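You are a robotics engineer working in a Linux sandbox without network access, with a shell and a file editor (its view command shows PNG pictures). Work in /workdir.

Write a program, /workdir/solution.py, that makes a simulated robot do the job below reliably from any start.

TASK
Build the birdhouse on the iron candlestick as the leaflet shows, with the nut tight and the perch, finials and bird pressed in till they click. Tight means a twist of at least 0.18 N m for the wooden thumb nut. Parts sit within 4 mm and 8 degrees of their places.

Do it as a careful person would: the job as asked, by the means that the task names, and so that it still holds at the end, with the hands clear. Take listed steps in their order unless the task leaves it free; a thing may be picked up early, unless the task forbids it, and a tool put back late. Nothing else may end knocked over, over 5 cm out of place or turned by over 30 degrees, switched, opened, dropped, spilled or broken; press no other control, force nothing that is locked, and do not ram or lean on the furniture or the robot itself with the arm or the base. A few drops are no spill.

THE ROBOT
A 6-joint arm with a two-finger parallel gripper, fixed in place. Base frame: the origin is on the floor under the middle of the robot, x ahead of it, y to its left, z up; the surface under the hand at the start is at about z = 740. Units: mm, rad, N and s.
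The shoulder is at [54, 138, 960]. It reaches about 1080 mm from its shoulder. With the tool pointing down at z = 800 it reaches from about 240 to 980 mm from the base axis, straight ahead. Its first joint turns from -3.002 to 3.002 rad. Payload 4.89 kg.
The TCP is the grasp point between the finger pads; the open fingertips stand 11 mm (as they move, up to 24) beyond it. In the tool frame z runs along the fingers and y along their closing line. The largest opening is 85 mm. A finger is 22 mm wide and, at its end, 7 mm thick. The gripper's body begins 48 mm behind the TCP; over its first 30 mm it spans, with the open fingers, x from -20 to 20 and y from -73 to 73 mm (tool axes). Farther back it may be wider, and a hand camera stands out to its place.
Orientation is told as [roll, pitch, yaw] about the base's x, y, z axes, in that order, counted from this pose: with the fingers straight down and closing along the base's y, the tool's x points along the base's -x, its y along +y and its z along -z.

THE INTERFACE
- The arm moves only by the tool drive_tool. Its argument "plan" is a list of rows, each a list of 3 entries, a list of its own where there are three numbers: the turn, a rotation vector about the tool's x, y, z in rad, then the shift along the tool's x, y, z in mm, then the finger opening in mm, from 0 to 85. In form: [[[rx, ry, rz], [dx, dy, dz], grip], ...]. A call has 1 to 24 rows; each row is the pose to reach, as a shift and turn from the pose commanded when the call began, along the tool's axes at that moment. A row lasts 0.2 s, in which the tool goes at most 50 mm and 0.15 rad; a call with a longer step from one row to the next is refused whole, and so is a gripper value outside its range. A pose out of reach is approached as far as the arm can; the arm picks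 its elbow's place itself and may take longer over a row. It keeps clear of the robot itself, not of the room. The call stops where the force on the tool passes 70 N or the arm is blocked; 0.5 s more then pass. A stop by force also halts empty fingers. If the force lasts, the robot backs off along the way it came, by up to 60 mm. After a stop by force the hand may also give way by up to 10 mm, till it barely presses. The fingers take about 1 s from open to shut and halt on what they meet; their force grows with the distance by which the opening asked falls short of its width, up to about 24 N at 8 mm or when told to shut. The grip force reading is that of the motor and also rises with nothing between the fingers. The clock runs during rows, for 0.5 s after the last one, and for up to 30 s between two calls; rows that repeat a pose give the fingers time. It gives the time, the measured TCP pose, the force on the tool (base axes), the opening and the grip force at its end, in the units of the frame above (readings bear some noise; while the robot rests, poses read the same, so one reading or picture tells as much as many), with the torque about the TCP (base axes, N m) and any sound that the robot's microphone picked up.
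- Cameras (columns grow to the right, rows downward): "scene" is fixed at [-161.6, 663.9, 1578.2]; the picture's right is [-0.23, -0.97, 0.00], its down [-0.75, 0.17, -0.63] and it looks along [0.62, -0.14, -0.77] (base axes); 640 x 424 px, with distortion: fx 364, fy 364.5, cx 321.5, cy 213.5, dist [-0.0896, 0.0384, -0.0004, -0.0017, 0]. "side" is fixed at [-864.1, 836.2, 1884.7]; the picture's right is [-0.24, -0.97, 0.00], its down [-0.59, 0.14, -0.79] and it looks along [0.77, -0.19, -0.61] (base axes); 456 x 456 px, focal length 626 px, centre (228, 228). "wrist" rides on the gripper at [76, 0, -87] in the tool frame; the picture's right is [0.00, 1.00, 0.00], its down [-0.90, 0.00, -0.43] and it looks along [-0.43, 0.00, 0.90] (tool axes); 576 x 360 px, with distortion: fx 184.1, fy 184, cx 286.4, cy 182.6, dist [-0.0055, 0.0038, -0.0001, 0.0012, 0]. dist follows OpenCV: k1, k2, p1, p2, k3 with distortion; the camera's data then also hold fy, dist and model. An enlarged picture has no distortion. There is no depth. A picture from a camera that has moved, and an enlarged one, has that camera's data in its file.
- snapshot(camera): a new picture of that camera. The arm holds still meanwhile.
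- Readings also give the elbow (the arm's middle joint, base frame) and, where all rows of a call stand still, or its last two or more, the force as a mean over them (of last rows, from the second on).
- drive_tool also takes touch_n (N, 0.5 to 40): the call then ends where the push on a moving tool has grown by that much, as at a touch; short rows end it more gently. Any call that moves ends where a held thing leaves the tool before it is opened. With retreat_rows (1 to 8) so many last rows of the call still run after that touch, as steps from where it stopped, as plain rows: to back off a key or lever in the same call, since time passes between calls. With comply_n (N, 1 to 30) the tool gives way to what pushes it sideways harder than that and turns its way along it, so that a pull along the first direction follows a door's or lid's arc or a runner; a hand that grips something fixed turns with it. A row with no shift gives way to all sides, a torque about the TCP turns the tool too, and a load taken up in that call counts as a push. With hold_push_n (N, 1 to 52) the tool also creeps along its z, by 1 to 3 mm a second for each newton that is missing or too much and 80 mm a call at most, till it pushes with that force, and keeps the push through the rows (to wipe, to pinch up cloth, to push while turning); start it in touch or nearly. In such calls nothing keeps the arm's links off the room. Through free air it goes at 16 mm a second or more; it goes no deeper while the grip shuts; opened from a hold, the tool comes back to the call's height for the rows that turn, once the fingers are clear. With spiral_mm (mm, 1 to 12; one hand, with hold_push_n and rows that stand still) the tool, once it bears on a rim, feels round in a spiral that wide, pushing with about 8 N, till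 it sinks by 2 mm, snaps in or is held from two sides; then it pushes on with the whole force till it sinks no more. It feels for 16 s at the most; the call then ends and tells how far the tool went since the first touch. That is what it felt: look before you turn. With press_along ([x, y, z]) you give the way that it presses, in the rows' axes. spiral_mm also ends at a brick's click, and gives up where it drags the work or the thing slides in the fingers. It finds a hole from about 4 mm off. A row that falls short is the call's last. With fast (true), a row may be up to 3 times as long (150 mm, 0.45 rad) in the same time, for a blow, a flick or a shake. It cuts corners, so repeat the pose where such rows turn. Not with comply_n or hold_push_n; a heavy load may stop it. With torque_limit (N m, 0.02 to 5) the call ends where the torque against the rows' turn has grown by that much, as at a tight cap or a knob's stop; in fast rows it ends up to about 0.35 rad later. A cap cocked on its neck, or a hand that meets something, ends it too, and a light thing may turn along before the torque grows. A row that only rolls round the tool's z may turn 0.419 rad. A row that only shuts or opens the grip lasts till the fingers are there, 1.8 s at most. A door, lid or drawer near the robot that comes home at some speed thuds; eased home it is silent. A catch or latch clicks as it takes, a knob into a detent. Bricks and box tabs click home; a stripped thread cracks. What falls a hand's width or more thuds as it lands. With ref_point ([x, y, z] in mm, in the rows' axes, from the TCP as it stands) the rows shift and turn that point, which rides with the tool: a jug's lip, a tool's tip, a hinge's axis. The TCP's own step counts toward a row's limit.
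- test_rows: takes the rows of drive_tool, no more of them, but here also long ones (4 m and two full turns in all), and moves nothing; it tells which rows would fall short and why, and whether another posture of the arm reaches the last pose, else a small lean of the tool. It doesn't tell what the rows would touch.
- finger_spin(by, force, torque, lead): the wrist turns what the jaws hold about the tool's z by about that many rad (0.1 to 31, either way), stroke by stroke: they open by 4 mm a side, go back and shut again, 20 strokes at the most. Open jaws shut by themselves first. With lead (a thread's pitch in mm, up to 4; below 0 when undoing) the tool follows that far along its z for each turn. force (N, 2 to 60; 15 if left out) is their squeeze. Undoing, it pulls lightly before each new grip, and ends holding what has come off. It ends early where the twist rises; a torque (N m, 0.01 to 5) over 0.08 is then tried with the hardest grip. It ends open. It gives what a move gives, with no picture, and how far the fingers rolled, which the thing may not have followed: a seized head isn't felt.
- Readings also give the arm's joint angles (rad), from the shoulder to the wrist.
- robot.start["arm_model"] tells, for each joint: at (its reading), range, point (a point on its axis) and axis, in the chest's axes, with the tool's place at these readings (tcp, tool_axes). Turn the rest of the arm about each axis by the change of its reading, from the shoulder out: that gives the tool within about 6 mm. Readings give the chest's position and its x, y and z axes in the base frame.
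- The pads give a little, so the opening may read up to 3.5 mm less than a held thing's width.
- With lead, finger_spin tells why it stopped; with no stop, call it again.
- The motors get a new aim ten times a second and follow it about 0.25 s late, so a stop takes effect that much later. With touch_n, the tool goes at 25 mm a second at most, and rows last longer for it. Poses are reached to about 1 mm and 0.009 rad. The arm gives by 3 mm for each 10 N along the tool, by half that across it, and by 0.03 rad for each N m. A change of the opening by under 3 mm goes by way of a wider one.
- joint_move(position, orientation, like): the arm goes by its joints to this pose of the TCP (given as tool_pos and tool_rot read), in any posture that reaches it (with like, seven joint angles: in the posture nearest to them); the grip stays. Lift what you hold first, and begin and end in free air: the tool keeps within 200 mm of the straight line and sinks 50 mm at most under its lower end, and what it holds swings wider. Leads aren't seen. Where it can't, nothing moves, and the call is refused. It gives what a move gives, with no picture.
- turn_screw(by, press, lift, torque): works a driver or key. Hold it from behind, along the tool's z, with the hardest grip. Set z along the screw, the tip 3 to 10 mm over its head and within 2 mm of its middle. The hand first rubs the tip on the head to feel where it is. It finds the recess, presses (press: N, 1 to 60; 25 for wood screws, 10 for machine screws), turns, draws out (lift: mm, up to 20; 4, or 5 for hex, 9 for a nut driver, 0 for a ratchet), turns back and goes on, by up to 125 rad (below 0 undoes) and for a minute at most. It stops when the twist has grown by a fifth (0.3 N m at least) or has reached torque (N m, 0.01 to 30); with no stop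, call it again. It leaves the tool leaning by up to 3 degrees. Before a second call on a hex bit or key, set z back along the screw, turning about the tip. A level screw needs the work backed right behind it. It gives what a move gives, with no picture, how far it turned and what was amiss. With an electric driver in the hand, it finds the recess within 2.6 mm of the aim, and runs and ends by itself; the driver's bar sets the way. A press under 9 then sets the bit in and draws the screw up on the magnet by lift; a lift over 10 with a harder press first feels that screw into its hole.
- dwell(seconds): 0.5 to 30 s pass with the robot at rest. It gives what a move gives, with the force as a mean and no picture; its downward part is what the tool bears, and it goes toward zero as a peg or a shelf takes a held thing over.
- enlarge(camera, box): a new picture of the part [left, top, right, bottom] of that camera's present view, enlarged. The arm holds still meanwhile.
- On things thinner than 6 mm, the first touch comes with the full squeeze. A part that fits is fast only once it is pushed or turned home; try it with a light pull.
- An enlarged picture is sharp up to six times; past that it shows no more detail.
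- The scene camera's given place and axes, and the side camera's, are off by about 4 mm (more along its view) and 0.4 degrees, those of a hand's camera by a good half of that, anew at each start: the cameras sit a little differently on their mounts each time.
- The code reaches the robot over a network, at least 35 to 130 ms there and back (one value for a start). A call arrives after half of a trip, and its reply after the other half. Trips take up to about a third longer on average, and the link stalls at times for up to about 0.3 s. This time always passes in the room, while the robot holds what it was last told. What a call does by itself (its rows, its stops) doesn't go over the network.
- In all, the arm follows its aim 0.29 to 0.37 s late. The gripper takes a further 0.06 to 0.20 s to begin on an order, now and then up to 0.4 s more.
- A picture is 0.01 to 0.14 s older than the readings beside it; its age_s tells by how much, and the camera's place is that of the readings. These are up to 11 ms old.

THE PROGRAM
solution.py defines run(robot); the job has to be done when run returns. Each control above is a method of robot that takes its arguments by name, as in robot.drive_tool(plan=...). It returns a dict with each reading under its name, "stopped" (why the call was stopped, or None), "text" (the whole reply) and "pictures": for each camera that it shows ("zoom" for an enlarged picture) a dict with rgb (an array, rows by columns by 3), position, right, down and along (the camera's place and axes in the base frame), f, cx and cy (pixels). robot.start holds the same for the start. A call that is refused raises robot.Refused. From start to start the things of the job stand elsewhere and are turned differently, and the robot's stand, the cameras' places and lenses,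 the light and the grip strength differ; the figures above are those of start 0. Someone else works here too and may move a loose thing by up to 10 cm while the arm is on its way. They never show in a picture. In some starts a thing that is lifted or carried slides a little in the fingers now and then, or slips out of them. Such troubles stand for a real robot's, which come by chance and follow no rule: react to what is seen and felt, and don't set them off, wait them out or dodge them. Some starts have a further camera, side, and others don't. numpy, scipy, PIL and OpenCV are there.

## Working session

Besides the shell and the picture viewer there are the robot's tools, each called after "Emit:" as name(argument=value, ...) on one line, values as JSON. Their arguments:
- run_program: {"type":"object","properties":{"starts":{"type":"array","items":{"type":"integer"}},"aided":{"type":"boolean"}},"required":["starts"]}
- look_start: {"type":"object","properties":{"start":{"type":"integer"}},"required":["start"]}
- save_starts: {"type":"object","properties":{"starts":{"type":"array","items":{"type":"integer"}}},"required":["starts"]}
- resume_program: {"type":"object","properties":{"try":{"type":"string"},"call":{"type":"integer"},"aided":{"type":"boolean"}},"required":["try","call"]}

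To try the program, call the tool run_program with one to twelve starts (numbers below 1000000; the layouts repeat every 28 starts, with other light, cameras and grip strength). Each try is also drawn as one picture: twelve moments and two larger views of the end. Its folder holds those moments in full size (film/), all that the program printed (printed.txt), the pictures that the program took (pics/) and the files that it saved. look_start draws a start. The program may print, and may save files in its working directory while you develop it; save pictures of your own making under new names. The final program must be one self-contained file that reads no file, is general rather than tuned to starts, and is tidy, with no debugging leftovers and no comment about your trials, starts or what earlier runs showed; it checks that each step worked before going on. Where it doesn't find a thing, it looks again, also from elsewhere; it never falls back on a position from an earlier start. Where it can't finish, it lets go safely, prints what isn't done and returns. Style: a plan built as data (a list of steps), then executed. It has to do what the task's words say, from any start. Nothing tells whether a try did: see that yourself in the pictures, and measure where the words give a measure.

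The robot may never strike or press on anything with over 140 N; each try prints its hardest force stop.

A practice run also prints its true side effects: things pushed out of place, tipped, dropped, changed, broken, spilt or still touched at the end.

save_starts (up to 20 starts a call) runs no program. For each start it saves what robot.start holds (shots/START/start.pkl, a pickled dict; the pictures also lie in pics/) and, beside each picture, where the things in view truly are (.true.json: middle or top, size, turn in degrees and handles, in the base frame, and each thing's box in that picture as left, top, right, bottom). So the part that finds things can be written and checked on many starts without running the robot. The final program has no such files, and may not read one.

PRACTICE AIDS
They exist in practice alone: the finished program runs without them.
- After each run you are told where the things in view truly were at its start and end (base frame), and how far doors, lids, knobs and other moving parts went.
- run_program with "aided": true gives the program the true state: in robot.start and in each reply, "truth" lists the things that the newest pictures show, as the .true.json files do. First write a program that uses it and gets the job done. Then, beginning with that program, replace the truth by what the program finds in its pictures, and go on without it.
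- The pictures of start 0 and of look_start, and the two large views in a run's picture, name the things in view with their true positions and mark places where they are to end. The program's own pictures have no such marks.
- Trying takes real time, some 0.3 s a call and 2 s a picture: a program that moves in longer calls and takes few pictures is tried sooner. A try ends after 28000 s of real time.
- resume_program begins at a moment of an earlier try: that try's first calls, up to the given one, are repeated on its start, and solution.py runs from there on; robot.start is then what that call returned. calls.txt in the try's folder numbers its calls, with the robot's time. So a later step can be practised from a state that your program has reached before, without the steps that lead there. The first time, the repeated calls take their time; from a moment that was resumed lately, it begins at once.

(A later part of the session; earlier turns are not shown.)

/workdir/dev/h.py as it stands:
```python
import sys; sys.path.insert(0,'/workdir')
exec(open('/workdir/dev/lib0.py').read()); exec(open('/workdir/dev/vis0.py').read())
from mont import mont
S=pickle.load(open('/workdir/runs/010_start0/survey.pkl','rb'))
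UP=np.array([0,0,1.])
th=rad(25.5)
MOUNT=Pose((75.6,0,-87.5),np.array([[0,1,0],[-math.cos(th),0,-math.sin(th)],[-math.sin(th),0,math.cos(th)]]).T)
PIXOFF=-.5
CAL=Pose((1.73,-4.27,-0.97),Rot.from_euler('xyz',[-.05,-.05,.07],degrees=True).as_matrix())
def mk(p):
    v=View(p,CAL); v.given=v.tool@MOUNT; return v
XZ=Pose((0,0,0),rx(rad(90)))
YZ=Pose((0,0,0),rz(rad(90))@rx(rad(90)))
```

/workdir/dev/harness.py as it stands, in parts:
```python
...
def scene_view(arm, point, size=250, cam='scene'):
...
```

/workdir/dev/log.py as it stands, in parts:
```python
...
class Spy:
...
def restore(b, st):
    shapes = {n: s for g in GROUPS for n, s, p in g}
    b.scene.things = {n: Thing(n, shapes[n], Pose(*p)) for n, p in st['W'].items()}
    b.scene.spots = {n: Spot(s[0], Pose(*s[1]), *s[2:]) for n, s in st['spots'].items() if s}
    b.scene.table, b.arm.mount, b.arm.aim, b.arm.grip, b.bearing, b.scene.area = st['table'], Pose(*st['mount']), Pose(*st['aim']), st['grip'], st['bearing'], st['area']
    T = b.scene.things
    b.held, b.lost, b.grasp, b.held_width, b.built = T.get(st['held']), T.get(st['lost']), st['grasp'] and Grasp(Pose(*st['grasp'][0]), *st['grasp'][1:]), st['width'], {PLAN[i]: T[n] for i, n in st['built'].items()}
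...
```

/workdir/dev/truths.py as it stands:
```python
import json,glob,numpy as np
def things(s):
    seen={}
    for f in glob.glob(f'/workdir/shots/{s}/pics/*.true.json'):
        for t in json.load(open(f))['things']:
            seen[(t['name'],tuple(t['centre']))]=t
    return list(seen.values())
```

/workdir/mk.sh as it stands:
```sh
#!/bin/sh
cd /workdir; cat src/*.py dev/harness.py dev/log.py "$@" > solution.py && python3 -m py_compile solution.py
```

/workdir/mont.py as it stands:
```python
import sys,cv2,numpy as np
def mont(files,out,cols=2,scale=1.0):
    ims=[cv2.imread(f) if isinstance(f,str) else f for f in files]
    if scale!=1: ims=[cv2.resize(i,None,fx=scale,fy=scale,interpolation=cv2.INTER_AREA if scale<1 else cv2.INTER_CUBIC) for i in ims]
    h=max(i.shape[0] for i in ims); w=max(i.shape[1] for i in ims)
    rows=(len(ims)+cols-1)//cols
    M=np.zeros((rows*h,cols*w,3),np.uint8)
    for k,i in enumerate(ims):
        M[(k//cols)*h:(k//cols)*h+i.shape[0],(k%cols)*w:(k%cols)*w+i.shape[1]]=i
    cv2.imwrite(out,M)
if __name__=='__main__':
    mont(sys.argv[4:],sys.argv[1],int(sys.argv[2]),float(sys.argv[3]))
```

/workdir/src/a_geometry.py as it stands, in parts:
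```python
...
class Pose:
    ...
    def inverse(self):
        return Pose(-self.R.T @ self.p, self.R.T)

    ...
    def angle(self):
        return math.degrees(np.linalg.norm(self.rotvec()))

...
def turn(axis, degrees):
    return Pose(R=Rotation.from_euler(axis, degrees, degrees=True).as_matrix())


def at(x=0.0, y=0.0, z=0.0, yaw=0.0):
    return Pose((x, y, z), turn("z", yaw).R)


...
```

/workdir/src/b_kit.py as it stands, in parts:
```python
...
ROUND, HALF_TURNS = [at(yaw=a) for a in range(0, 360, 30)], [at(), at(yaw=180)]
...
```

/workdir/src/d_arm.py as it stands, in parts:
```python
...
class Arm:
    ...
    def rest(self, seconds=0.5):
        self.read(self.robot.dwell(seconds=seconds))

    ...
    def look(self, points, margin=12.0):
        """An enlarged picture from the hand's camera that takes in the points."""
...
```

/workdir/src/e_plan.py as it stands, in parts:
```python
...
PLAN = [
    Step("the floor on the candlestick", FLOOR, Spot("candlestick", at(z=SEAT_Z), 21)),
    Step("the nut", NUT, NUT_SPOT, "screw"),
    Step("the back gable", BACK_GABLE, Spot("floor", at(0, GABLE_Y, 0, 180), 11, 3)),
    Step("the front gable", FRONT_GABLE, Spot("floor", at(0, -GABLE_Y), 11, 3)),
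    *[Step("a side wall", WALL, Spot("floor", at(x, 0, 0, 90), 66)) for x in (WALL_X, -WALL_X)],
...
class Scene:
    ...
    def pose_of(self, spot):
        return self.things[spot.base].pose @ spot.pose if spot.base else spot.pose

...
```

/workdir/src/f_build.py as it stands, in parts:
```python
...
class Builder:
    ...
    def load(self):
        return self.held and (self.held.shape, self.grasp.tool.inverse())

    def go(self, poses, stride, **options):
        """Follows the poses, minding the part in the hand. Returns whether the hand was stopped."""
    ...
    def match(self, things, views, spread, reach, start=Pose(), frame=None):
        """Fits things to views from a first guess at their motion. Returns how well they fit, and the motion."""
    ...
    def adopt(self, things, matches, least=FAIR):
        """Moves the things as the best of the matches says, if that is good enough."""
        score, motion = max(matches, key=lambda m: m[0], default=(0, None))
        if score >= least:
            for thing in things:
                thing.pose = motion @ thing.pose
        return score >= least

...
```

View /workdir/runs/019_start1/film.png

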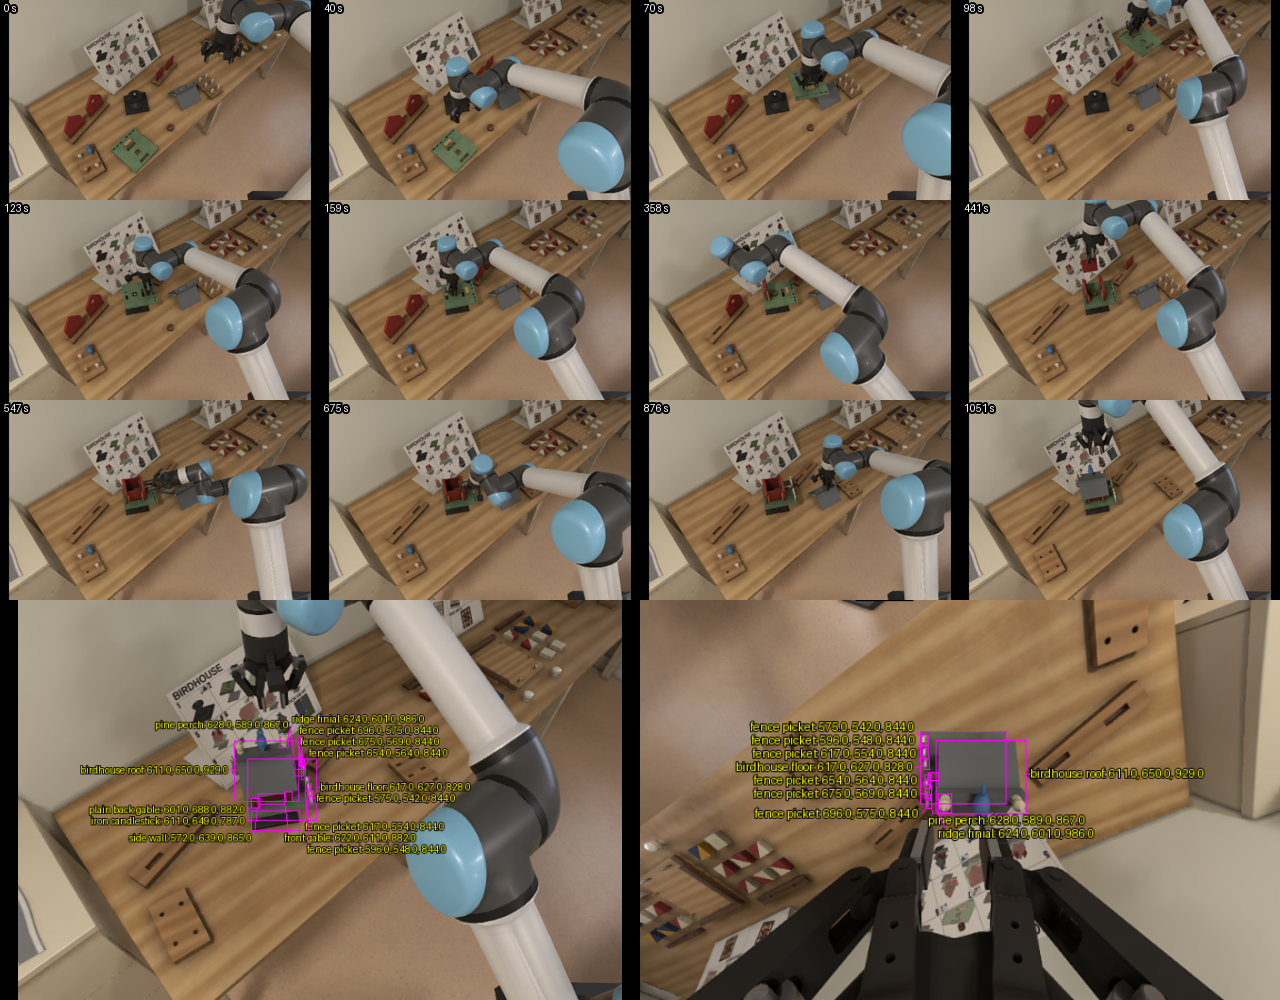

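```bash
cd /workdir; for r in 018_start2 019_start1 019_start3; do echo == $r; grep -A42 "STEP 6 " runs/$r/log.txt | grep -A14 "refine candle" | cut -c1-200; done; grep -B3 -A8 "lined up for roof" runs/019_start1/log.txt | cut -c1-200 | head -70
```

```text
== 018_start2
== 019_start1
  v57 refine candlestick ok 0.63 | 0.2 0.1 0.3 / -0.1 -0.0 -0.2
  v58 refine front gable ok 0.64 | -0.4 0.3 0.2 / -0.0 0.3 0.5
  lined up for front gable
    #262 t541.8 drive 2  p[637.6, 542.4, 875.4] F[0.6, -0.1, 0.5] w15.8   
    #263 t544.5 drive 9 {'touch_n': 6} p[633.0, 557.7, 875.4] F[1.3, -0.8, 0.0] w15.8   
  left 0.1 0.0 -1.5 / 0.2 -0.1 -0.3
    #264 t545.7 drive 2  p[632.6, 559.1, 875.7] F[0.1, -1.2, 1.7] w15.8  snap 
  left 0.2 -0.3 -3.0 / 0.2 -0.2 -0.3
    #265 t547.2 drive 1  p[633.0, 559.8, 874.9] F[-0.3, 0.0, -0.2] w23.1   
    #266 t548.9 drive 5  p[633.1, 506.4, 901.3] F[-0.3, -0.4, 0.0] w23.1   
  v59 check perch ok 0.72 | -0.0 -0.6 0.3 / -0.2 -0.5 0.1
  check True 0.6 0.5
STEP 7 call 268
PICK picket 1 -> floor cost 4.4 off 50 lean -0 w14 play 0 real 809
    #269 t556.0 drive 20  p[631.3, 197.1, 901.7] F[0.0, -0.2, -0.5] w30.0   
== 019_start3
  v47 refine candlestick FAIL 0.48 | 0.0 0.0 0.0 / 0.0 0.0 0.0
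  v48 refine front gable FAIL 0.31 | 0.0 0.0 0.0 / 0.0 0.0 0.0
  lined up for front gable
    #237 t478.4 drive 2  p[399.1, 540.2, 871.0] F[0.2, 0.5, -0.1] w16.3   
    #238 t480.7 drive 8 {'touch_n': 6} p[409.2, 552.0, 871.1] F[-1.4, -1.2, 1.8] w16.3   
  left -0.0 0.4 -1.7 / 0.1 0.1 0.2
    #239 t482.0 drive 3  p[409.9, 552.9, 871.6] F[-2.2, -1.8, 0.6] w16.3  snap 
  left -0.0 0.8 -2.8 / 0.0 0.2 0.1
    #240 t483.7 drive 1  p[410.9, 553.3, 871.5] F[0.3, -0.4, -0.9] w23.2   
    #241 t485.4 drive 5  p[392.8, 497.7, 886.4] F[-0.1, -0.8, -0.7] w23.2   
  v49 check perch ok 0.95 | -0.3 0.3 0.3 / -0.2 0.5 -0.0
  check True 0.5 0.6
STEP 7 call 243
PICK picket 6 -> floor cost 3.5 off 35 lean -0 w6 play 0 real 730
    #244 t489.8 drive 4  p[393.1, 497.3, 976.7] F[0.5, 0.4, 1.1] w22.3   
  v130 inspect finial 1 ok 0.80 0.72 | 0.1 -0.1 0.0 / -0.1 -0.0 0.0
  v131 refine candlestick ok 0.62 | 0.3 0.4 0.0 / 0.0 -0.0 0.1
  v132 refine roof ok 0.65 | 0.0 -0.0 0.0 / -0.0 -0.0 -0.0
  lined up for roof
    #580 t942.2 drive 2  p[598.8, 694.5, 1021.8] F[0.4, 0.4, -0.3] w17.0   
    #581 t944.8 drive 9 {'touch_n': 6} p[598.7, 693.6, 1007.5] F[0.3, 0.1, 4.5] w17.0  snap 
  left 0.3 -0.0 0.4 / 0.1 0.3 -0.1
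  left 0.3 -0.0 0.4 / 0.1 0.3 -0.1
    #582 t946.3 drive 1  p[598.7, 693.6, 1007.6] F[-0.3, 0.9, 0.2] w24.3   
    #583 t948.0 drive 5  p[601.7, 681.1, 1063.6] F[-0.7, 0.8, -0.4] w24.3   
  v133 check finial 1 ok 0.73 | -0.3 -0.2 0.2 / 0.3 -0.1 -0.0
  check True 0.5 0.3
--
  v138 inspect finial 2 ok 0.74 0.65 | 0.0 0.1 0.0 / 0.0 -0.0 -0.0
  v139 refine candlestick ok 0.67 | 0.1 -0.2 0.2 / -0.1 -0.1 0.1
  v140 refine roof ok 0.83 | -0.0 0.3 -0.2 / 0.2 0.0 0.1
  lined up for roof
    #612 t989.6 drive 2  p[623.6, 600.9, 1021.5] F[0.5, -0.1, -0.9] w16.8   
    #613 t992.7 drive 9 {'touch_n': 6} p[624.0, 601.0, 1007.8] F[0.3, 0.0, 0.5] w16.8 stopped in row 9: the force on the tool changed by as much a snap 
  left 0.3 0.2 0.6 / 0.1 -0.2 -0.0
  left 0.3 0.2 0.6 / 0.1 -0.2 -0.0
    #614 t994.0 drive 1  p[624.0, 601.0, 1007.8] F[-1.4, -0.3, 0.3] w24.4   
    #615 t995.7 drive 5  p[624.0, 600.3, 1067.2] F[0.7, -1.0, 0.3] w24.4   
  v141 check finial 2 ok 0.84 | -0.2 -0.2 0.3 / -0.0 0.1 -0.0
  check True 0.4 0.1
--
  v146 inspect bird ok 0.86 0.78 | 0.0 -0.0 0.0 / -0.0 -0.0 0.0
  v147 refine candlestick ok 0.73 | 0.3 -0.1 -0.0 / -0.0 -0.1 -0.0
  v148 refine roof ok 0.86 | 0.1 -0.0 -0.0 / -0.0 -0.0 -0.1
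  lined up for roof
    #642 t1028.5 drive 2  p[613.6, 650.2, 1025.8] F[0.3, 0.2, 0.6] w22.8   
    #643 t1030.4 drive 9 {'touch_n': 6} p[612.0, 649.9, 1020.9] F[-0.5, -1.0, 0.4] w22.8 stopped in row 7: the force on the tool changed by as much a  
    #644 t1031.4 drive 1  p[613.3, 649.9, 1026.0] F[0.1, 0.6, 0.0] w22.8   
  v149 inspect bird ok 0.86 0.79 | 0.1 0.0 0.0 / -0.1 -0.1 0.0
    #647 t1033.5 drive 1  p[614.1, 650.2, 1025.3] F[-0.6, 0.1, -0.3] w22.8   
    #648 t1035.2 drive 8 {'touch_n': 6} p[613.2, 649.7, 1021.4] F[-0.6, -0.3, 0.0] w22.8 stopped in row 6: the force on the tool changed by as much a  
    #649 t1036.2 drive 1  p[614.5, 650.6, 1026.1] F[0.6, 0.2, -0.2] w22.8   
  v150 inspect bird ok 0.86 0.78 | -0.0 -0.1 0.0 / -0.0 0.0 -0.0
```

```bash
cd /workdir; ls runs/019_start2 | tr '\n' ' '; python3 mont.py pics/m.png 2 0.75 runs/019_start2/v052* runs/019_start2/v053* runs/019_start2/v054* runs/019_start2/v049*
```

```text
calls.txt film film.png log.txt pics printed.txt solution.py step00_26.pkl step01_78.pkl step02_109.pkl step03_139.pkl step04_168.pkl step05_197.pkl step06_228.pkl survey.jpg v001_locate_floor.jpg v002_pick_floor.jpg v003_inspect_floor.jpg v004_locate_candlestick.jpg v005_inspect_floor.jpg v006_inspect_floor.jpg v007_inspect_floor.jpg v008_inspect_floor.jpg v009_inspect_floor.jpg v010_inspect_floor.jpg v011_check_floor.jpg v012_locate_nut.jpg v013_pick_nut.jpg v014_inspect_nut.jpg v015_locate_candlestick.jpg v016_inspect_nut.jpg v017_refine_candlestick.jpg v018_check_nut.jpg v019_locate_gable_rack.jpg v020_pick_back_gable.jpg v021_inspect_back_gable.jpg v022_locate_candlestick.jpg v023_inspect_back_gable.jpg v024_refine_candlestick.jpg v025_check_back_gable.jpg v026_locate_gable_rack.jpg v027_pick_front_gable.jpg v028_inspect_front_gable.jpg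 v029_locate_candlestick.jpg v030_inspect_front_gable.jpg v031_refine_candlestick.jpg v032_check_front_gable.jpg v033_locate_wall_rack.jpg v034_pick_wall_2.jpg v035_inspect_wall_2.jpg v036_locate_candlestick.jpg v037_inspect_wall_2.jpg v038_refine_candlestick.jpg v039_check_wall_2.jpg v040_locate_wall_rack.jpg v041_pick_wall_1.jpg v042_inspect_wall_1.jpg v043_locate_candlestick.jpg v044_inspect_wall_1.jpg v045_refine_candlestick.jpg v046_check_wall_1.jpg v047_locate_tray.jpg v048_pick_perch.jpg v049_inspect_perch.jpg v050_locate_candlestick_FAIL.jpg v051_search_candlestick.jpg v052_inspect_perch.jpg v053_refine_candlestick.jpg v054_refine_front_gable.jpg w0009.pkl w0013.pkl w0017.pkl w0021.pkl w0025.pkl w0030.pkl w0034.pkl w0041.pkl w0043.pkl w0047.pkl w0052.pkl w0057.pkl w0062.pkl w0067.pkl w0072.pkl w0078.pkl w0082.pkl w0086.pkl w0092.pkl w0094.pkl w0098.pkl w0100.pkl w0109.pkl w0113.pkl w0117.pkl w0125.pkl w0127.pkl w0131.pkl w0133.pkl w0139.pkl w0143.pkl w0147.pkl w0154.pkl w0156.pkl w0160.pkl w0162.pkl w0168.pkl w0173.pkl w0177.pkl w0183.pkl w0185.pkl w0189.pkl w0191.pkl w0197.pkl w0202.pkl w0206.pkl w0214.pkl w0216.pkl w0220.pkl w0222.pkl w0228.pkl w0233.pkl w0237.pkl w0243.pkl w0245.pkl w0249.pkl w0251.pkl w0253.pkl 
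```

View /workdir/pics/m.png

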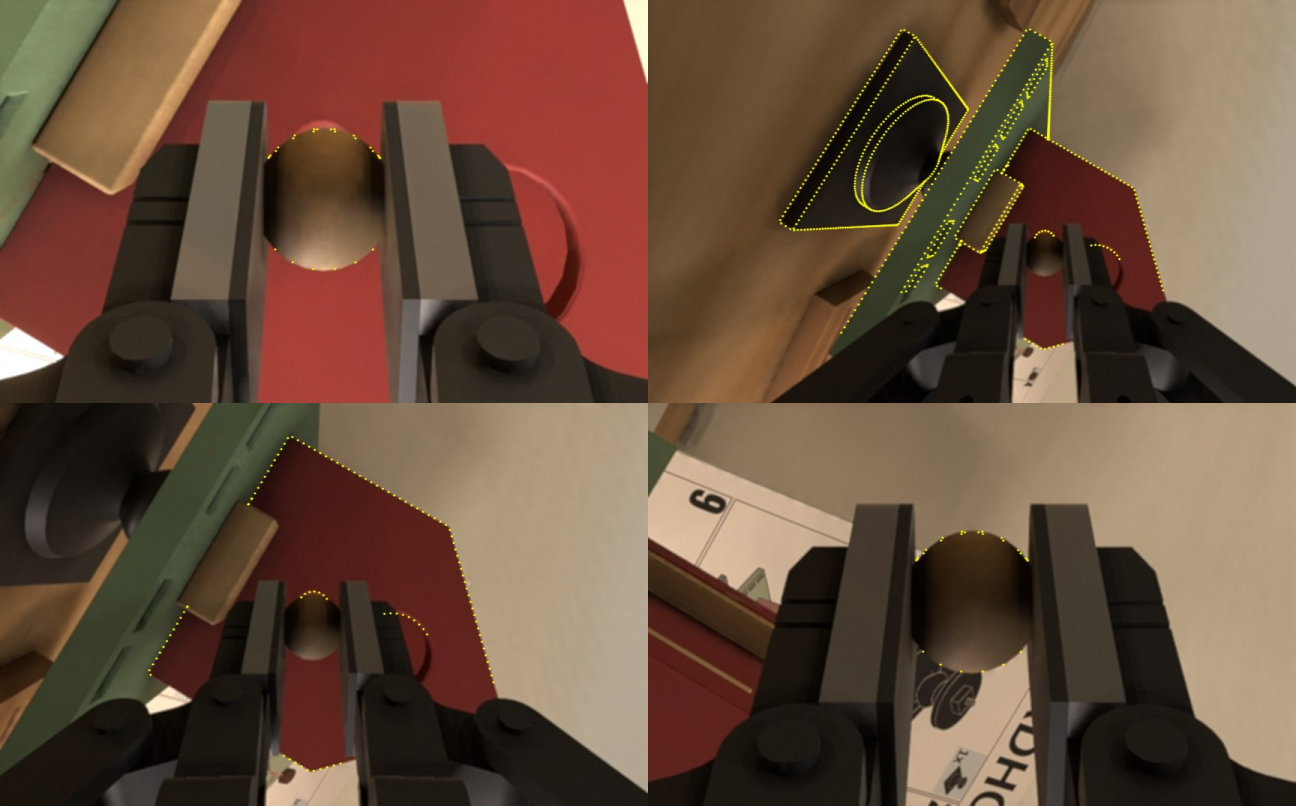

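```bash
cd /workdir; python3 mont.py pics/m.png 2 0.6 runs/019_start1/v057* runs/019_start3/v047* runs/019_start1/v059* runs/019_start3/v049*; cat dev/r1.py; head -5 runs/019_start2/calls.txt | cut -c1-300; sed -n 250,258p runs/019_start2/calls.txt | cut -c1-200
```

```text
exec(open('dev/h.py').read()); exec(open('dev/truths.py').read())
for s in range(9,14):
    st=pickle.load(open(f'shots/{s}/start.pkl','rb'))
    T=things(s); o=f"{s:2d} chest {st['chest position']} "
    for t in T:
        if 'gable' in t['name'] or 'wall' in t['name']:
            c=np.array(t['centre']); yaw=rad(t['yaw']); 
            p=np.r_[c[:2],t['foot_top_z'][1]+12]  # tcp when lifted clear
            r=np.hypot(p[0]-60,p[1]); az=math.degrees(math.atan2(p[1],p[0]-60))
            res=[]
            for lim in (0,30,45,60,75):
                best=None
                for lean in range(0,70):
                    for sg in(1,-1):
                      for tl in np.arange(-lim,lim+1,5):
                        R=rz(yaw)@rx(sg*rad(lean))@ry(rad(tl))@R0
                        if ik(p,R)[1]>6 and (best is None or abs(tl)<abs(best[1])): best=(lean,int(tl))
                    if best: break
                res.append(best)
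            if res[0] is None or res[0][0]>0: print(s,t['name'][:5],'r %.0f az %.0f yaw %.0f rel %.0f'%(r,az,t['yaw'],(t['yaw']-az+90+90)%180-90),res)
    c=[t for t in T if 'candle' in t['name']][0]; print(o,'cand r %.0f az %.0f yaw %.0f'%(np.hypot(c['centre'][0]-60,c['centre'][1]),math.degrees(math.atan2(c['centre'][1],c['centre'][0]-60)),c['yaw']))
1 2.3 s drive_tool
2 5.2 s drive_tool
3 6.3 s dwell
4 6.4 s enlarge
5 6.5 s enlarge
250 503.7 s dwell
251 503.8 s enlarge
252 505.0 s dwell
253 505.1 s enlarge
254 506.2 s drive_tool
255 508.7 s drive_tool
256 510.0 s drive_tool
257 511.3 s drive_tool
258 512.6 s drive_tool
```

View /workdir/pics/m.png

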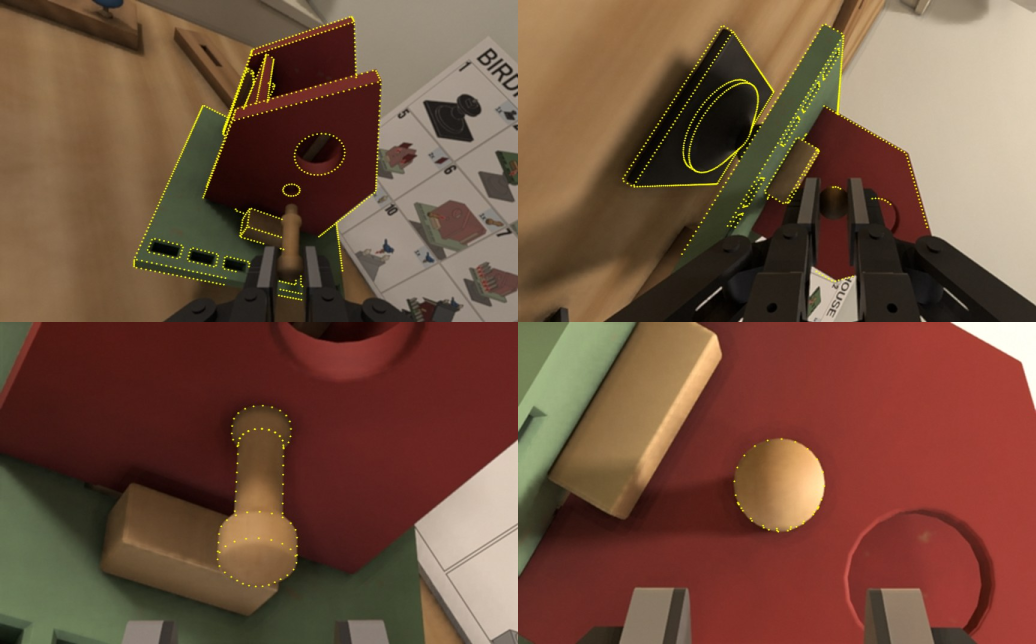

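```bash
cd /workdir; cat > dev/res.py <<'EOF'


# ---- resume helper
def resumed(robot, trial, state):
    start = int(trial.split('start')[1])
    st = _pk.load(open(f'/workdir/runs/{trial}/{state}', 'rb'))
    st = st[-1] if isinstance(st, tuple) else st
    pics = _pk.load(open(f'/workdir/shots/{start}/start.pkl', 'rb'))['pictures'] if _os.path.exists(f'/workdir/shots/{start}') else _pk.load(open(f'/workdir/runs/{trial}/pics.pkl', 'rb'))
    spy = Spy(robot); spy.start = dict(robot.start, pictures=pics)
    b = Builder(spy); restore(b, st)
    b.arm.aim = b.arm.tool
    if b.held: b.held.pose = b.arm.tool @ b.grasp.tool.inverse()
    return b
def run(robot):
    try: experiment(robot)
    except Trouble as e: print('GAVE UP', e)
    except Exception: print(_tb.format_exc()[-900:])
    print('calls', _CALLS[0], 'real %.0f' % (_time.time() - _T0))
EOF
cat > dev/x1.py <<'EOF'
def experiment(robot):
    b = resumed(robot, '019_start2', 'w0253.pkl'); arm = b.arm
    spot = PLAN[6].spot; goal = b.scene.pose_of(spot)
    same = min(ROUND, key=lambda s: ((goal @ s).inverse() @ b.held.pose).angle())
    def tool(h, lean=0): return goal @ turn('x', lean) @ at(z=h) @ same @ b.grasp.tool
    def rep(tag):
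        rel = goal.inverse() @ b.held.pose
        print(tag, rel.p, 'F', goal.R.T @ arm.force, 'T', goal.R.T @ np.array(arm.reply['torque']), arm.reply.get('heard'))
    rep('start')
    b.go([tool(3)], 2); rep('in')
    for h in (1, 0, -1, -2, -3, -4, -5, -6):
        b.go([tool(h)], 2); arm.rest(); rep(h)
        if 'snap' in arm.heard: break
    v = scene_view(arm, goal.p, 200); cv2.imwrite('a.jpg', v.rgb[..., ::-1])
    g = b.scene.things['front gable']; v = b.look([g]); b.adopt([g], [b.match([g], [v], (3, 3, 2, 8, 1, 2), 4)])
EOF
./mk.sh dev/res.py dev/x1.py
```

```text
(no output)
```

Emit:
resume_program(try="019_start2", call=254)

```text
start 2: the program ran to its end; ended at 526 s after 20 calls; force stops 0; side effects: house perch is still touched; picture: runs/020_start2/film.png
truly, at the start (base frame, mm): iron candlestick middle [633.0, 570.0, 787.0], turned -56.0 degrees; birdhouse floor middle [389.0, 611.0, 753.0], turned 31.0 degrees; plain back gable middle [420.0, 837.0, 815.0], turned -42.0 degrees; front gable middle [527.0, 741.0, 816.0], turned -42.0 degrees; side wall middle [770.0, 459.0, 784.0], turned -44.0 degrees; side wall middle [847.0, 383.0, 784.0], turned -44.0 degrees; birdhouse roof middle [610.0, 321.0, 786.0], turned 144.0 degrees; fence picket middle [686.0, 163.0, 773.0], turned -23.0 degrees; fence picket middle [706.0, 209.0, 773.0], turned -23.0 degrees; fence picket middle [726.0, 255.0, 773.0], turned -23.0 degrees; fence picket middle [730.0, 144.0, 773.0], turned -23.0 degrees; fence picket middle [750.0, 190.0, 773.0], turned -23.0 degrees; fence picket middle [770.0, 236.0, 773.0], turned -23.0 degrees; wooden thumb nut middle [481.0, 486.0, 749.0], turned -117.0 degrees; pine perch middle [237.0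, 738.0, 777.0], turned -31.0 degrees; ridge finial middle [278.0, 807.0, 774.0], turned -31.0 degrees
truly, at the end (base frame, mm): iron candlestick middle [633.0, 569.0, 787.0], turned -56.0 degrees; birdhouse floor middle [614.0, 557.0, 828.0], turned -56.0 degrees; plain back gable middle [671.0, 595.0, 883.0], turned 124.0 degrees; front gable middle [606.0, 552.0, 884.0], turned -56.0 degrees; side wall middle [660.0, 539.0, 869.0], turned 34.0 degrees; side wall middle [615.0, 606.0, 869.0], turned 34.0 degrees; birdhouse roof middle [610.0, 321.0, 786.0], turned 144.0 degrees; fence picket middle [686.0, 163.0, 773.0], turned -23.0 degrees; fence picket middle [706.0, 209.0, 773.0], turned -23.0 degrees; fence picket middle [726.0, 255.0, 773.0], turned -23.0 degrees; fence picket middle [730.0, 144.0, 773.0], turned -23.0 degrees; fence picket middle [750.0, 190.0, 773.0], turned -23.0 degrees; fence picket middle [770.0, 236.0, 773.0], turned -23.0 degrees; wooden thumb nut middle [633.0, 569.0, 836.0], turned -91.0 degrees; pine perch middle [585.0, 537.0, 868.0], turned -56.0 degrees; ridge finial middle [278.0, 807.0, 774.0], turned -31.0 degrees
start [-0.34  0.3  13.39] F [-0.37  0.5   1.08] T [-0.02  0.   -0.03] None
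in [-0.22 -0.5   3.43] F [0.39 0.4  0.14] T [ 0.01 -0.01  0.04] None
1 [0.13 0.39 1.2 ] F [-0.95 -1.6   0.68] T [-0.04 -0.01  0.03] None
0 [-0.38  0.09  0.  ] F [-0.17 -0.4   0.25] T [-0.05 -0.01  0.06] None
-1 [-0.04  0.09 -0.85] F [ 0.79 -0.7   0.79] T [-0.03  0.04  0.03] None
-2 [ 0.43  0.04 -1.81] F [-0.99 -2.    1.27] T [-0.03 -0.01  0.01] None
-3 [-0.03  0.16 -2.81] F [ 0.23 -0.5   1.25] T [-0.06  0.03 -0.02] None
-4 [ 0.21  0.06 -3.86] F [ 1.58 -0.7   2.65] T [-0.06  0.02  0.02] None
-5 [ 0.04  0.01 -4.25] F [ 0.82 -0.1   3.59] T [-0.06 -0.01 -0.03] None
-6 [-0.07  0.22 -4.9 ] F [0.54 0.4  5.58] T [-0.05  0.04 -0.01] None
calls 20 real 672
```

```bash
cd /workdir; cat runs/020_start2/log.txt | tail -5 | cut -c1-200; ls runs/020_start2; python3 mont.py pics/m.png 2 0.9 runs/020_start2/a.jpg runs/020_start2/v001*
```

```text
    #10 t517.2 drive 1  p[560.3, 510.5, 871.9] F[-0.4, -0.2, -0.5] w15.9   
    #12 t519.2 drive 1  p[561.3, 510.9, 871.8] F[-0.7, -1.3, -1.0] w15.9   
    #14 t521.2 drive 1  p[561.5, 511.3, 871.9] F[-3.3, -1.0, -0.3] w15.9   
    #16 t523.2 drive 1  p[562.1, 511.6, 871.9] F[-4.7, -1.7, 0.2] w15.9   
  v1 experiment front gable ok 0.64 | 0.1 -0.3 0.3 / -4.5 0.4 0.4
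a.jpg
calls.txt
film
film.png
log.txt
pics
printed.txt
solution.py
v001_experiment_front_gable.jpg
w0020.pkl
```

View /workdir/pics/m.png

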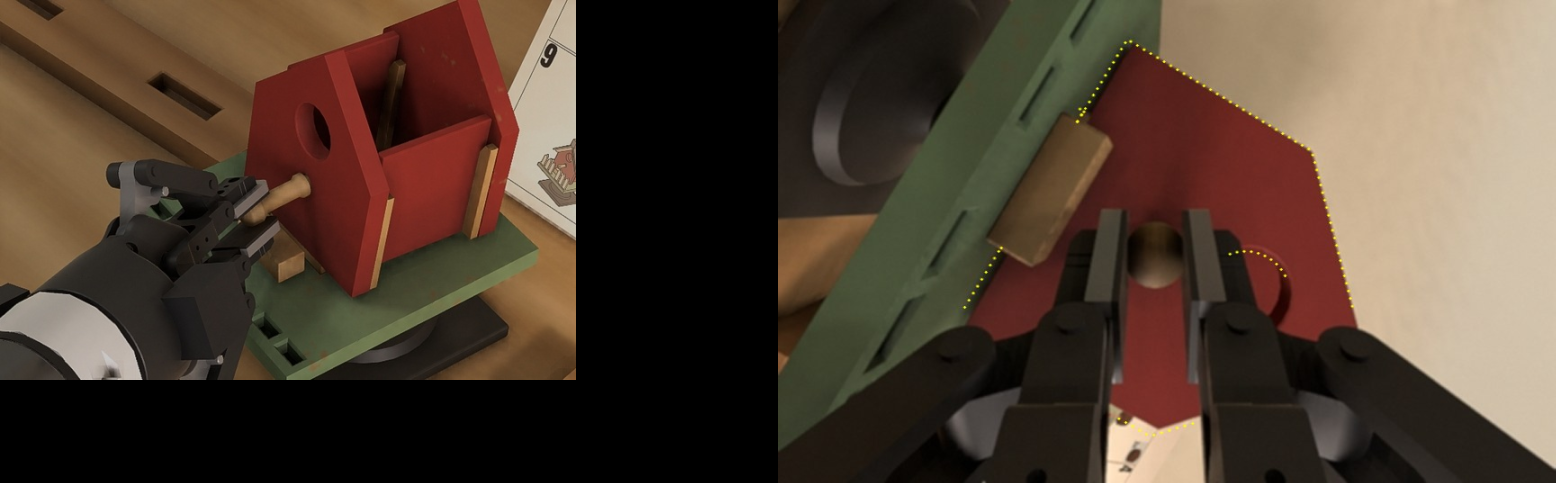

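```bash
cd /workdir; cat > dev/x1.py <<'EOF'
def experiment(robot):
    b = resumed(robot, '019_start2', 'w0253.pkl'); arm = b.arm
    spot = PLAN[6].spot; goal = b.scene.pose_of(spot)
    same = min(ROUND, key=lambda s: ((goal @ s).inverse() @ b.held.pose).angle())
    piv = at(0, -41, -12)
    def tool(h, lean=0): return goal @ piv @ turn('x', lean) @ piv.inverse() @ at(z=h) @ same @ b.grasp.tool
    def rep(tag):
        rel = goal.inverse() @ b.held.pose
        print(tag, rel.p, 'F', goal.R.T @ arm.force, 'T', goal.R.T @ np.array(arm.reply['torque']), arm.reply.get('heard'))
    rep('start')
    b.go([tool(3)], 2); rep('in')
    for h, l in ((1, -2), (1, -4), (0, -4.5), (-1, -5), (-2, -5.5), (-3, -6), (-4, -6)):
        b.go([tool(h, l)], 2); rep((h, l)); arm.rest(); rep((h, l))
        if 'snap' in arm.heard: break
    v = scene_view(arm, goal.p, 200); cv2.imwrite('a.jpg', v.rgb[..., ::-1])
EOF
./mk.sh dev/res.py dev/x1.py
```

```text
(no output)
```

Emit:
resume_program(try="019_start2", call=254)

```text
start 2: the program ran to its end; ended at 518 s after 10 calls; force stops 0; side effects: house perch is still touched; picture: runs/021_start2/film.png
truly, at the start (base frame, mm): iron candlestick middle [633.0, 570.0, 787.0], turned -56.0 degrees; birdhouse floor middle [389.0, 611.0, 753.0], turned 31.0 degrees; plain back gable middle [420.0, 837.0, 815.0], turned -42.0 degrees; front gable middle [527.0, 741.0, 816.0], turned -42.0 degrees; side wall middle [770.0, 459.0, 784.0], turned -44.0 degrees; side wall middle [847.0, 383.0, 784.0], turned -44.0 degrees; birdhouse roof middle [610.0, 321.0, 786.0], turned 144.0 degrees; fence picket middle [686.0, 163.0, 773.0], turned -23.0 degrees; fence picket middle [706.0, 209.0, 773.0], turned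 -23.0 degrees; fence picket middle [726.0, 255.0, 773.0], turned -23.0 degrees; fence picket middle [730.0, 144.0, 773.0], turned -23.0 degrees; fence picket middle [750.0, 190.0, 773.0], turned -23.0 degrees; fence picket middle [770.0, 236.0, 773.0], turned -23.0 degrees; wooden thumb nut middle [481.0, 486.0, 749.0], turned -117.0 degrees; pine perch middle [237.0, 738.0, 777.0], turned -31.0 degrees; ridge finial middle [278.0, 807.0, 774.0], turned -31.0 degrees
truly, at the end (base frame, mm): iron candlestick middle [633.0, 569.0, 787.0], turned -56.0 degrees; birdhouse floor middle [614.0, 557.0, 828.0], turned -56.0 degrees; plain back gable middle [670.0, 594.0, 883.0], turned 124.0 degrees; front gable middle [605.0, 551.0, 884.0], turned -56.0 degrees; side wall middle [659.0, 539.0, 868.0], turned 34.0 degrees; side wall middle [614.0, 605.0, 868.0], turned 34.0 degrees; birdhouse roof middle [610.0, 321.0, 786.0], turned 144.0 degrees; fence picket middle [686.0, 163.0, 773.0], turned -23.0 degrees; fence picket middle [706.0, 209.0, 773.0], turned -23.0 degrees; fence picket middle [726.0, 255.0, 773.0], turned -23.0 degrees; fence picket middle [730.0, 144.0, 773.0], turned -23.0 degrees; fence picket middle [750.0, 190.0, 773.0], turned -23.0 degrees; fence picket middle [770.0, 236.0, 773.0], turned -23.0 degrees; pine perch middle [585.0, 537.0, 870.0], turned -53.0 degrees; ridge finial middle [278.0, 807.0, 774.0], turned -31.0 degrees; ridge finial middle [278.0, 714.0, 774.0], turned -31.0 degrees
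start [-0.34  0.3  13.39] F [-0.37  0.5   1.08] T [-0.02  0.   -0.03] None
in [-0.22 -0.5   3.43] F [0.39 0.4  0.14] T [ 0.01 -0.01  0.04] None
(1, -2) [ 0.15  0.5  -0.95] F [-0.06 -0.8   0.08] T [-0.04 -0.03  0.04] None
(1, -2) [ 0.15  0.5  -0.95] F [ 0.39 -0.    0.14] T [-0.01  0.    0.04] None
(1, -4) [ 0.5   0.31 -2.02] F [ 0.56 -0.7  -0.46] T [-0.03  0.02  0.02] None
(1, -4) [ 0.5   0.31 -2.02] F [ 0.65 -0.1   1.17] T [-0.01 -0.02  0.01] None
(0, -4.5) [-0.22  1.37 -3.19] F [-0.7  -0.7   0.49] T [-0.02  0.    0.01] None
(0, -4.5) [-0.22  1.37 -3.19] F [-0.9   0.3   1.32] T [-0.06  0.    0.02] None
(-1, -5) [ 0.03  0.97 -4.35] F [ 0.06 -0.4   1.86] T [-0.1  -0.03  0.02] snap
(-1, -5) [ 0.03  0.97 -4.35] F [-0.33 -0.2   2.08] T [-0.11 -0.06  0.01] None
calls 10 real 24
```

```bash
cd /workdir; grep -E "inspect|PICK|check [TF]|left" runs/019_start3/log.txt | cut -c1-150 | head -70; echo; grep -E "inspect" runs/019_start1/log.txt | awk '{print $3,$4,$5,$6,$7}' | uniq | tr '\n' ';' | cut -c1-2500
```

```text
PICK floor -> candlestick cost 0.0 off 0 lean 0 w40 play 0 real 89
  v3 inspect floor ok 0.74 0.66 | 0.2 0.2 0.4 / 0.4 -0.2 -0.1
  v5 inspect floor ok 0.78 0.70 | 0.1 0.0 0.0 / -0.0 0.1 -0.0
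  left -0.3 -0.6 0.6 / 0.2 -0.1 -0.2
  check True 0.7 0.2
PICK nut -> floor cost 2.0 off 0 lean -0 w34 play 0 real 131
  v9 inspect nut ok 0.80 0.89 | 0.7 0.9 -1.2 / 0.5 -0.1 -0.0
  v11 inspect nut ok 0.84 0.75 | -0.0 -0.0 0.0 / 0.1 0.0 -0.0
  check True 0.1 0.0
PICK back gable -> floor cost 6.2 off 15 lean 15 w13 play 0 real 457
  v16 inspect back gable ok 0.22 0.25 0.09 0.21 0.07 0.25 0.17 0.16 | 0.5 8.3 -0.1 / 4.1 -0.0 0.1
  v18 inspect back gable ok 0.75 0.73 | -0.2 -0.2 0.1 / -0.1 0.1 -0.3
  left 0.5 -1.3 -0.1 / 0.1 0.0 -0.2
  check True 0.6 0.2
PICK front gable -> floor cost 6.3 off 25 lean -14 w13 play 0 real 507
  v23 inspect front gable ok 0.22 0.14 0.24 0.19 0.15 0.14 0.12 0.20 | -0.6 10.4 0.0 / 4.9 0.3 0.9
  v25 inspect front gable ok 0.77 0.69 | -0.1 0.1 -0.0 / 0.0 0.0 0.1
  left 0.4 -0.5 -0.8 / -0.1 -0.1 -0.1
  check True 1.1 0.4
PICK wall 1 -> floor cost 0.9 off 0 lean 0 w6 play 0 real 551
  v30 inspect wall 1 ok 0.75 0.85 | -1.3 -0.1 -1.3 / -0.2 0.4 0.1
  v32 inspect wall 1 ok 0.85 0.77 | -0.2 0.0 -0.0 / -0.0 0.1 -0.1
  left -0.1 -0.2 -0.6 / -0.0 -0.0 -0.2
  check True 0.4 0.3
PICK wall 2 -> floor cost 0.9 off 0 lean 0 w6 play 0 real 612
  v37 inspect wall 2 ok 0.75 0.87 | -1.3 -0.0 -1.2 / -0.2 0.4 0.2
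  v39 inspect wall 2 ok 0.87 0.85 | -0.2 0.0 -0.0 / 0.0 0.1 0.0
  left -0.3 -0.5 -0.6 / -0.2 -0.1 0.1
  check True 0.4 0.5
PICK perch -> front gable cost 1.8 off 30 lean 0 w16 play 0 real 672
  v44 inspect perch ok 1.00 0.92 | 0.1 -0.1 -0.0 / 0.0 -0.1 0.0
  v46 inspect perch ok 0.97 0.89 | -0.0 -0.0 0.0 / 0.0 -0.0 0.0
  left -0.0 0.4 -1.7 / 0.1 0.1 0.2
  left -0.0 0.8 -2.8 / 0.0 0.2 0.1
  check True 0.5 0.6
PICK picket 6 -> floor cost 3.5 off 35 lean -0 w6 play 0 real 730
  v52 inspect picket 6 ok 0.49 0.51 0.76 0.41 0.19 0.51 0.20 0.39 | 17.7 -0.2 -5.6 / 0.2 -23.1 0.2
  v55 inspect picket 6 ok 0.05 0.02 -0.08 0.23 0.44 0.02 0.03 0.09 | 8.8 0.0 -6.7 / -0.0 -10.3 0.0
  left -1.4 -0.5 -1.4 / -0.2 0.1 -0.2
  check True 1.2 0.8
PICK picket 3 -> floor cost 3.0 off 25 lean 0 w6 play 0 real 794
  v60 inspect picket 3 ok 0.65 0.48 | 0.0 -0.0 0.0 / -0.0 0.3 -0.0
  v62 inspect picket 3 ok 0.66 0.37 | -0.0 0.0 0.0 / 0.0 0.1 0.0
  left 0.2 0.4 1.0 / -0.2 -0.1 0.1
  check True 0.3 0.3
PICK picket 5 -> floor cost 1.9 off 25 lean -0 w6 play 0 real 851
  v67 inspect picket 5 ok 0.65 0.57 | 0.2 0.0 0.0 / 0.0 -0.1 0.0
  v69 inspect picket 5 ok 0.59 0.64 0.23 0.30 0.03 0.64 0.49 0.26 | 22.0 -0.8 -2.7 / -0.3 -27.0 -0.3
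  v71 inspect picket 5 ok 0.53 0.53 0.35 0.43 0.30 0.53 0.48 0.54 | 22.0 0.7 4.8 / 0.8 -25.4 0.2
  v74 inspect picket 5 ok 0.50 0.57 0.52 0.51 0.33 0.57 0.42 0.38 | 1.5 -1.1 -0.1 / -0.5 -1.4 -1.0
  v76 inspect picket 5 ok 0.56 0.46 0.59 0.64 0.64 0.46 0.72 0.69 | -0.4 0.4 -6.7 / 0.1 -0.6 0.3
  left 0.9 -0.2 -1.8 / 0.0 -0.0 0.1
  check False 0.0 0.0

floor ok 0.82 0.73 |;floor ok 0.69 0.62 |;floor ok 0.72 0.64 |;nut ok 0.92 0.82 |;nut ok 0.89 0.78 |;back gable ok 0.61 0.56;back gable ok 0.66 0.60;front gable ok 0.84 0.75;front gable ok 0.86 0.78;wall 2 ok 0.85 0.79;wall 2 ok 0.87 0.80;wall 1 ok 0.73 0.83;wall 1 ok 0.91 0.83;perch ok 0.65 0.64 |;perch ok 0.63 0.62 |;picket 1 ok 0.96 0.88;picket 1 ok 0.97 0.88;picket 1 ok 0.96 0.88;picket 1 ok 0.97 0.88;picket 1 ok 0.96 0.88;picket 1 ok 0.93 0.88;picket 1 ok 0.94 0.88;picket 1 ok 0.94 0.89;picket 4 ok 0.76 0.85;picket 4 ok 0.96 0.88;picket 4 ok 0.95 0.87;picket 4 ok 0.96 0.88;picket 4 ok 0.95 0.88;picket 4 ok 0.96 0.88;picket 2 ok 0.98 0.90;picket 2 ok 0.96 0.88;picket 5 ok 0.88 0.89;picket 5 ok 0.98 0.90;picket 3 ok 0.98 0.90;picket 3 ok 0.96 0.88;picket 6 ok 0.62 0.61;picket 6 ok 0.98 0.90;picket 6 ok 0.96 0.88;roof ok 0.76 0.65 |;roof ok 0.75 0.64 |;finial 1 ok 0.73 0.66;finial 1 ok 0.80 0.72;finial 2 ok 0.77 0.67;finial 2 ok 0.74 0.65;bird ok 0.87 0.81 |;bird ok 0.86 0.78 |;bird ok 0.86 0.79 |;bird ok 0.86 0.78 |;bird ok 0.84 0.77 |;
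```

```bash
cd /workdir; python3 - <<'EOF'
import pickle,numpy as np
for s in range(14):
    st=pickle.load(open(f'shots/{s}/start.pkl','rb'))
    c=st['pictures']['scene']
    print(s, list(st['pictures']), np.round(c['position']), np.round(c['along'],2), round(c['f']), c['rgb'].shape, np.round(c.get('dist',0),3), st['pictures']['wrist']['f'])
print(c.keys())
EOF
```

```text
0 ['scene', 'wrist', 'side'] [-162.  664. 1578.] [ 0.62 -0.14 -0.77] 364 (424, 640, 3) [-0.09   0.038 -0.    -0.002  0.   ] 184.1
1 ['scene', 'wrist', 'side'] [ -46.  486. 1683.] [ 0.58  0.02 -0.82] 448 (424, 640, 3) [-0.09   0.038 -0.    -0.002  0.   ] 184.1
2 ['scene', 'wrist', 'side'] [ 577. -187. 1579.] [-0.01  0.64 -0.77] 448 (424, 640, 3) [-0.09   0.038 -0.    -0.002  0.   ] 184.1
3 ['scene', 'wrist', 'side'] [ 562.  -10. 1643.] [-0.02  0.54 -0.84] 446 (424, 640, 3) [-0.09   0.038 -0.    -0.002  0.   ] 184.1
4 ['scene', 'wrist', 'side'] [ 796. -127. 1510.] [-0.26  0.66 -0.7 ] 464 (424, 640, 3) [-0.09   0.038 -0.    -0.002  0.   ] 184.1
5 ['scene', 'wrist', 'side'] [ 718. -530. 1568.] [-0.19  0.83 -0.53] 518 (424, 640, 3) [-0.09   0.038 -0.    -0.002  0.   ] 184.1
6 ['scene', 'wrist', 'side'] [ 772.   19. 1686.] [-0.16  0.45 -0.88] 455 (424, 640, 3) [-0.09   0.038 -0.    -0.002  0.   ] 184.1
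7 ['scene', 'wrist', 'side'] [-618.  889. 1616.] [ 0.8  -0.19 -0.57] 518 (424, 640, 3) [-0.09   0.038 -0.    -0.002  0.   ] 184.1
8 ['scene', 'wrist', 'side'] [-138.  617. 1571.] [ 0.65 -0.03 -0.76] 410 (424, 640, 3) [-0.09   0.038 -0.    -0.002  0.   ] 184.1
9 ['scene', 'wrist', 'side'] [-342.  716. 1366.] [ 0.83 -0.09 -0.55] 461 (424, 640, 3) [-0.09   0.038 -0.    -0.002  0.   ] 184.1
10 ['scene', 'wrist', 'side'] [ 819. -158. 1439.] [-0.27  0.7  -0.66] 425 (424, 640, 3) [-0.09   0.038 -0.    -0.002  0.   ] 184.1
11 ['scene', 'wrist', 'side'] [-180.  540. 1644.] [ 0.62  0.06 -0.78] 456 (424, 640, 3) [-0.09   0.038 -0.    -0.002  0.   ] 184.1
12 ['scene', 'wrist', 'side'] [-480.  783. 1792.] [ 0.68 -0.21 -0.7 ] 518 (424, 640, 3) [-0.09   0.038 -0.    -0.002  0.   ] 184.1
13 ['scene', 'wrist', 'side'] [ 600. -467. 1804.] [-0.02  0.72 -0.69] 518 (424, 640, 3) [-0.09   0.038 -0.    -0.002  0.   ] 184.1
dict_keys(['position', 'right', 'down', 'along', 'f', 'cx', 'cy', 'fy', 'dist', 'model', 'age_s', 'rgb'])
```

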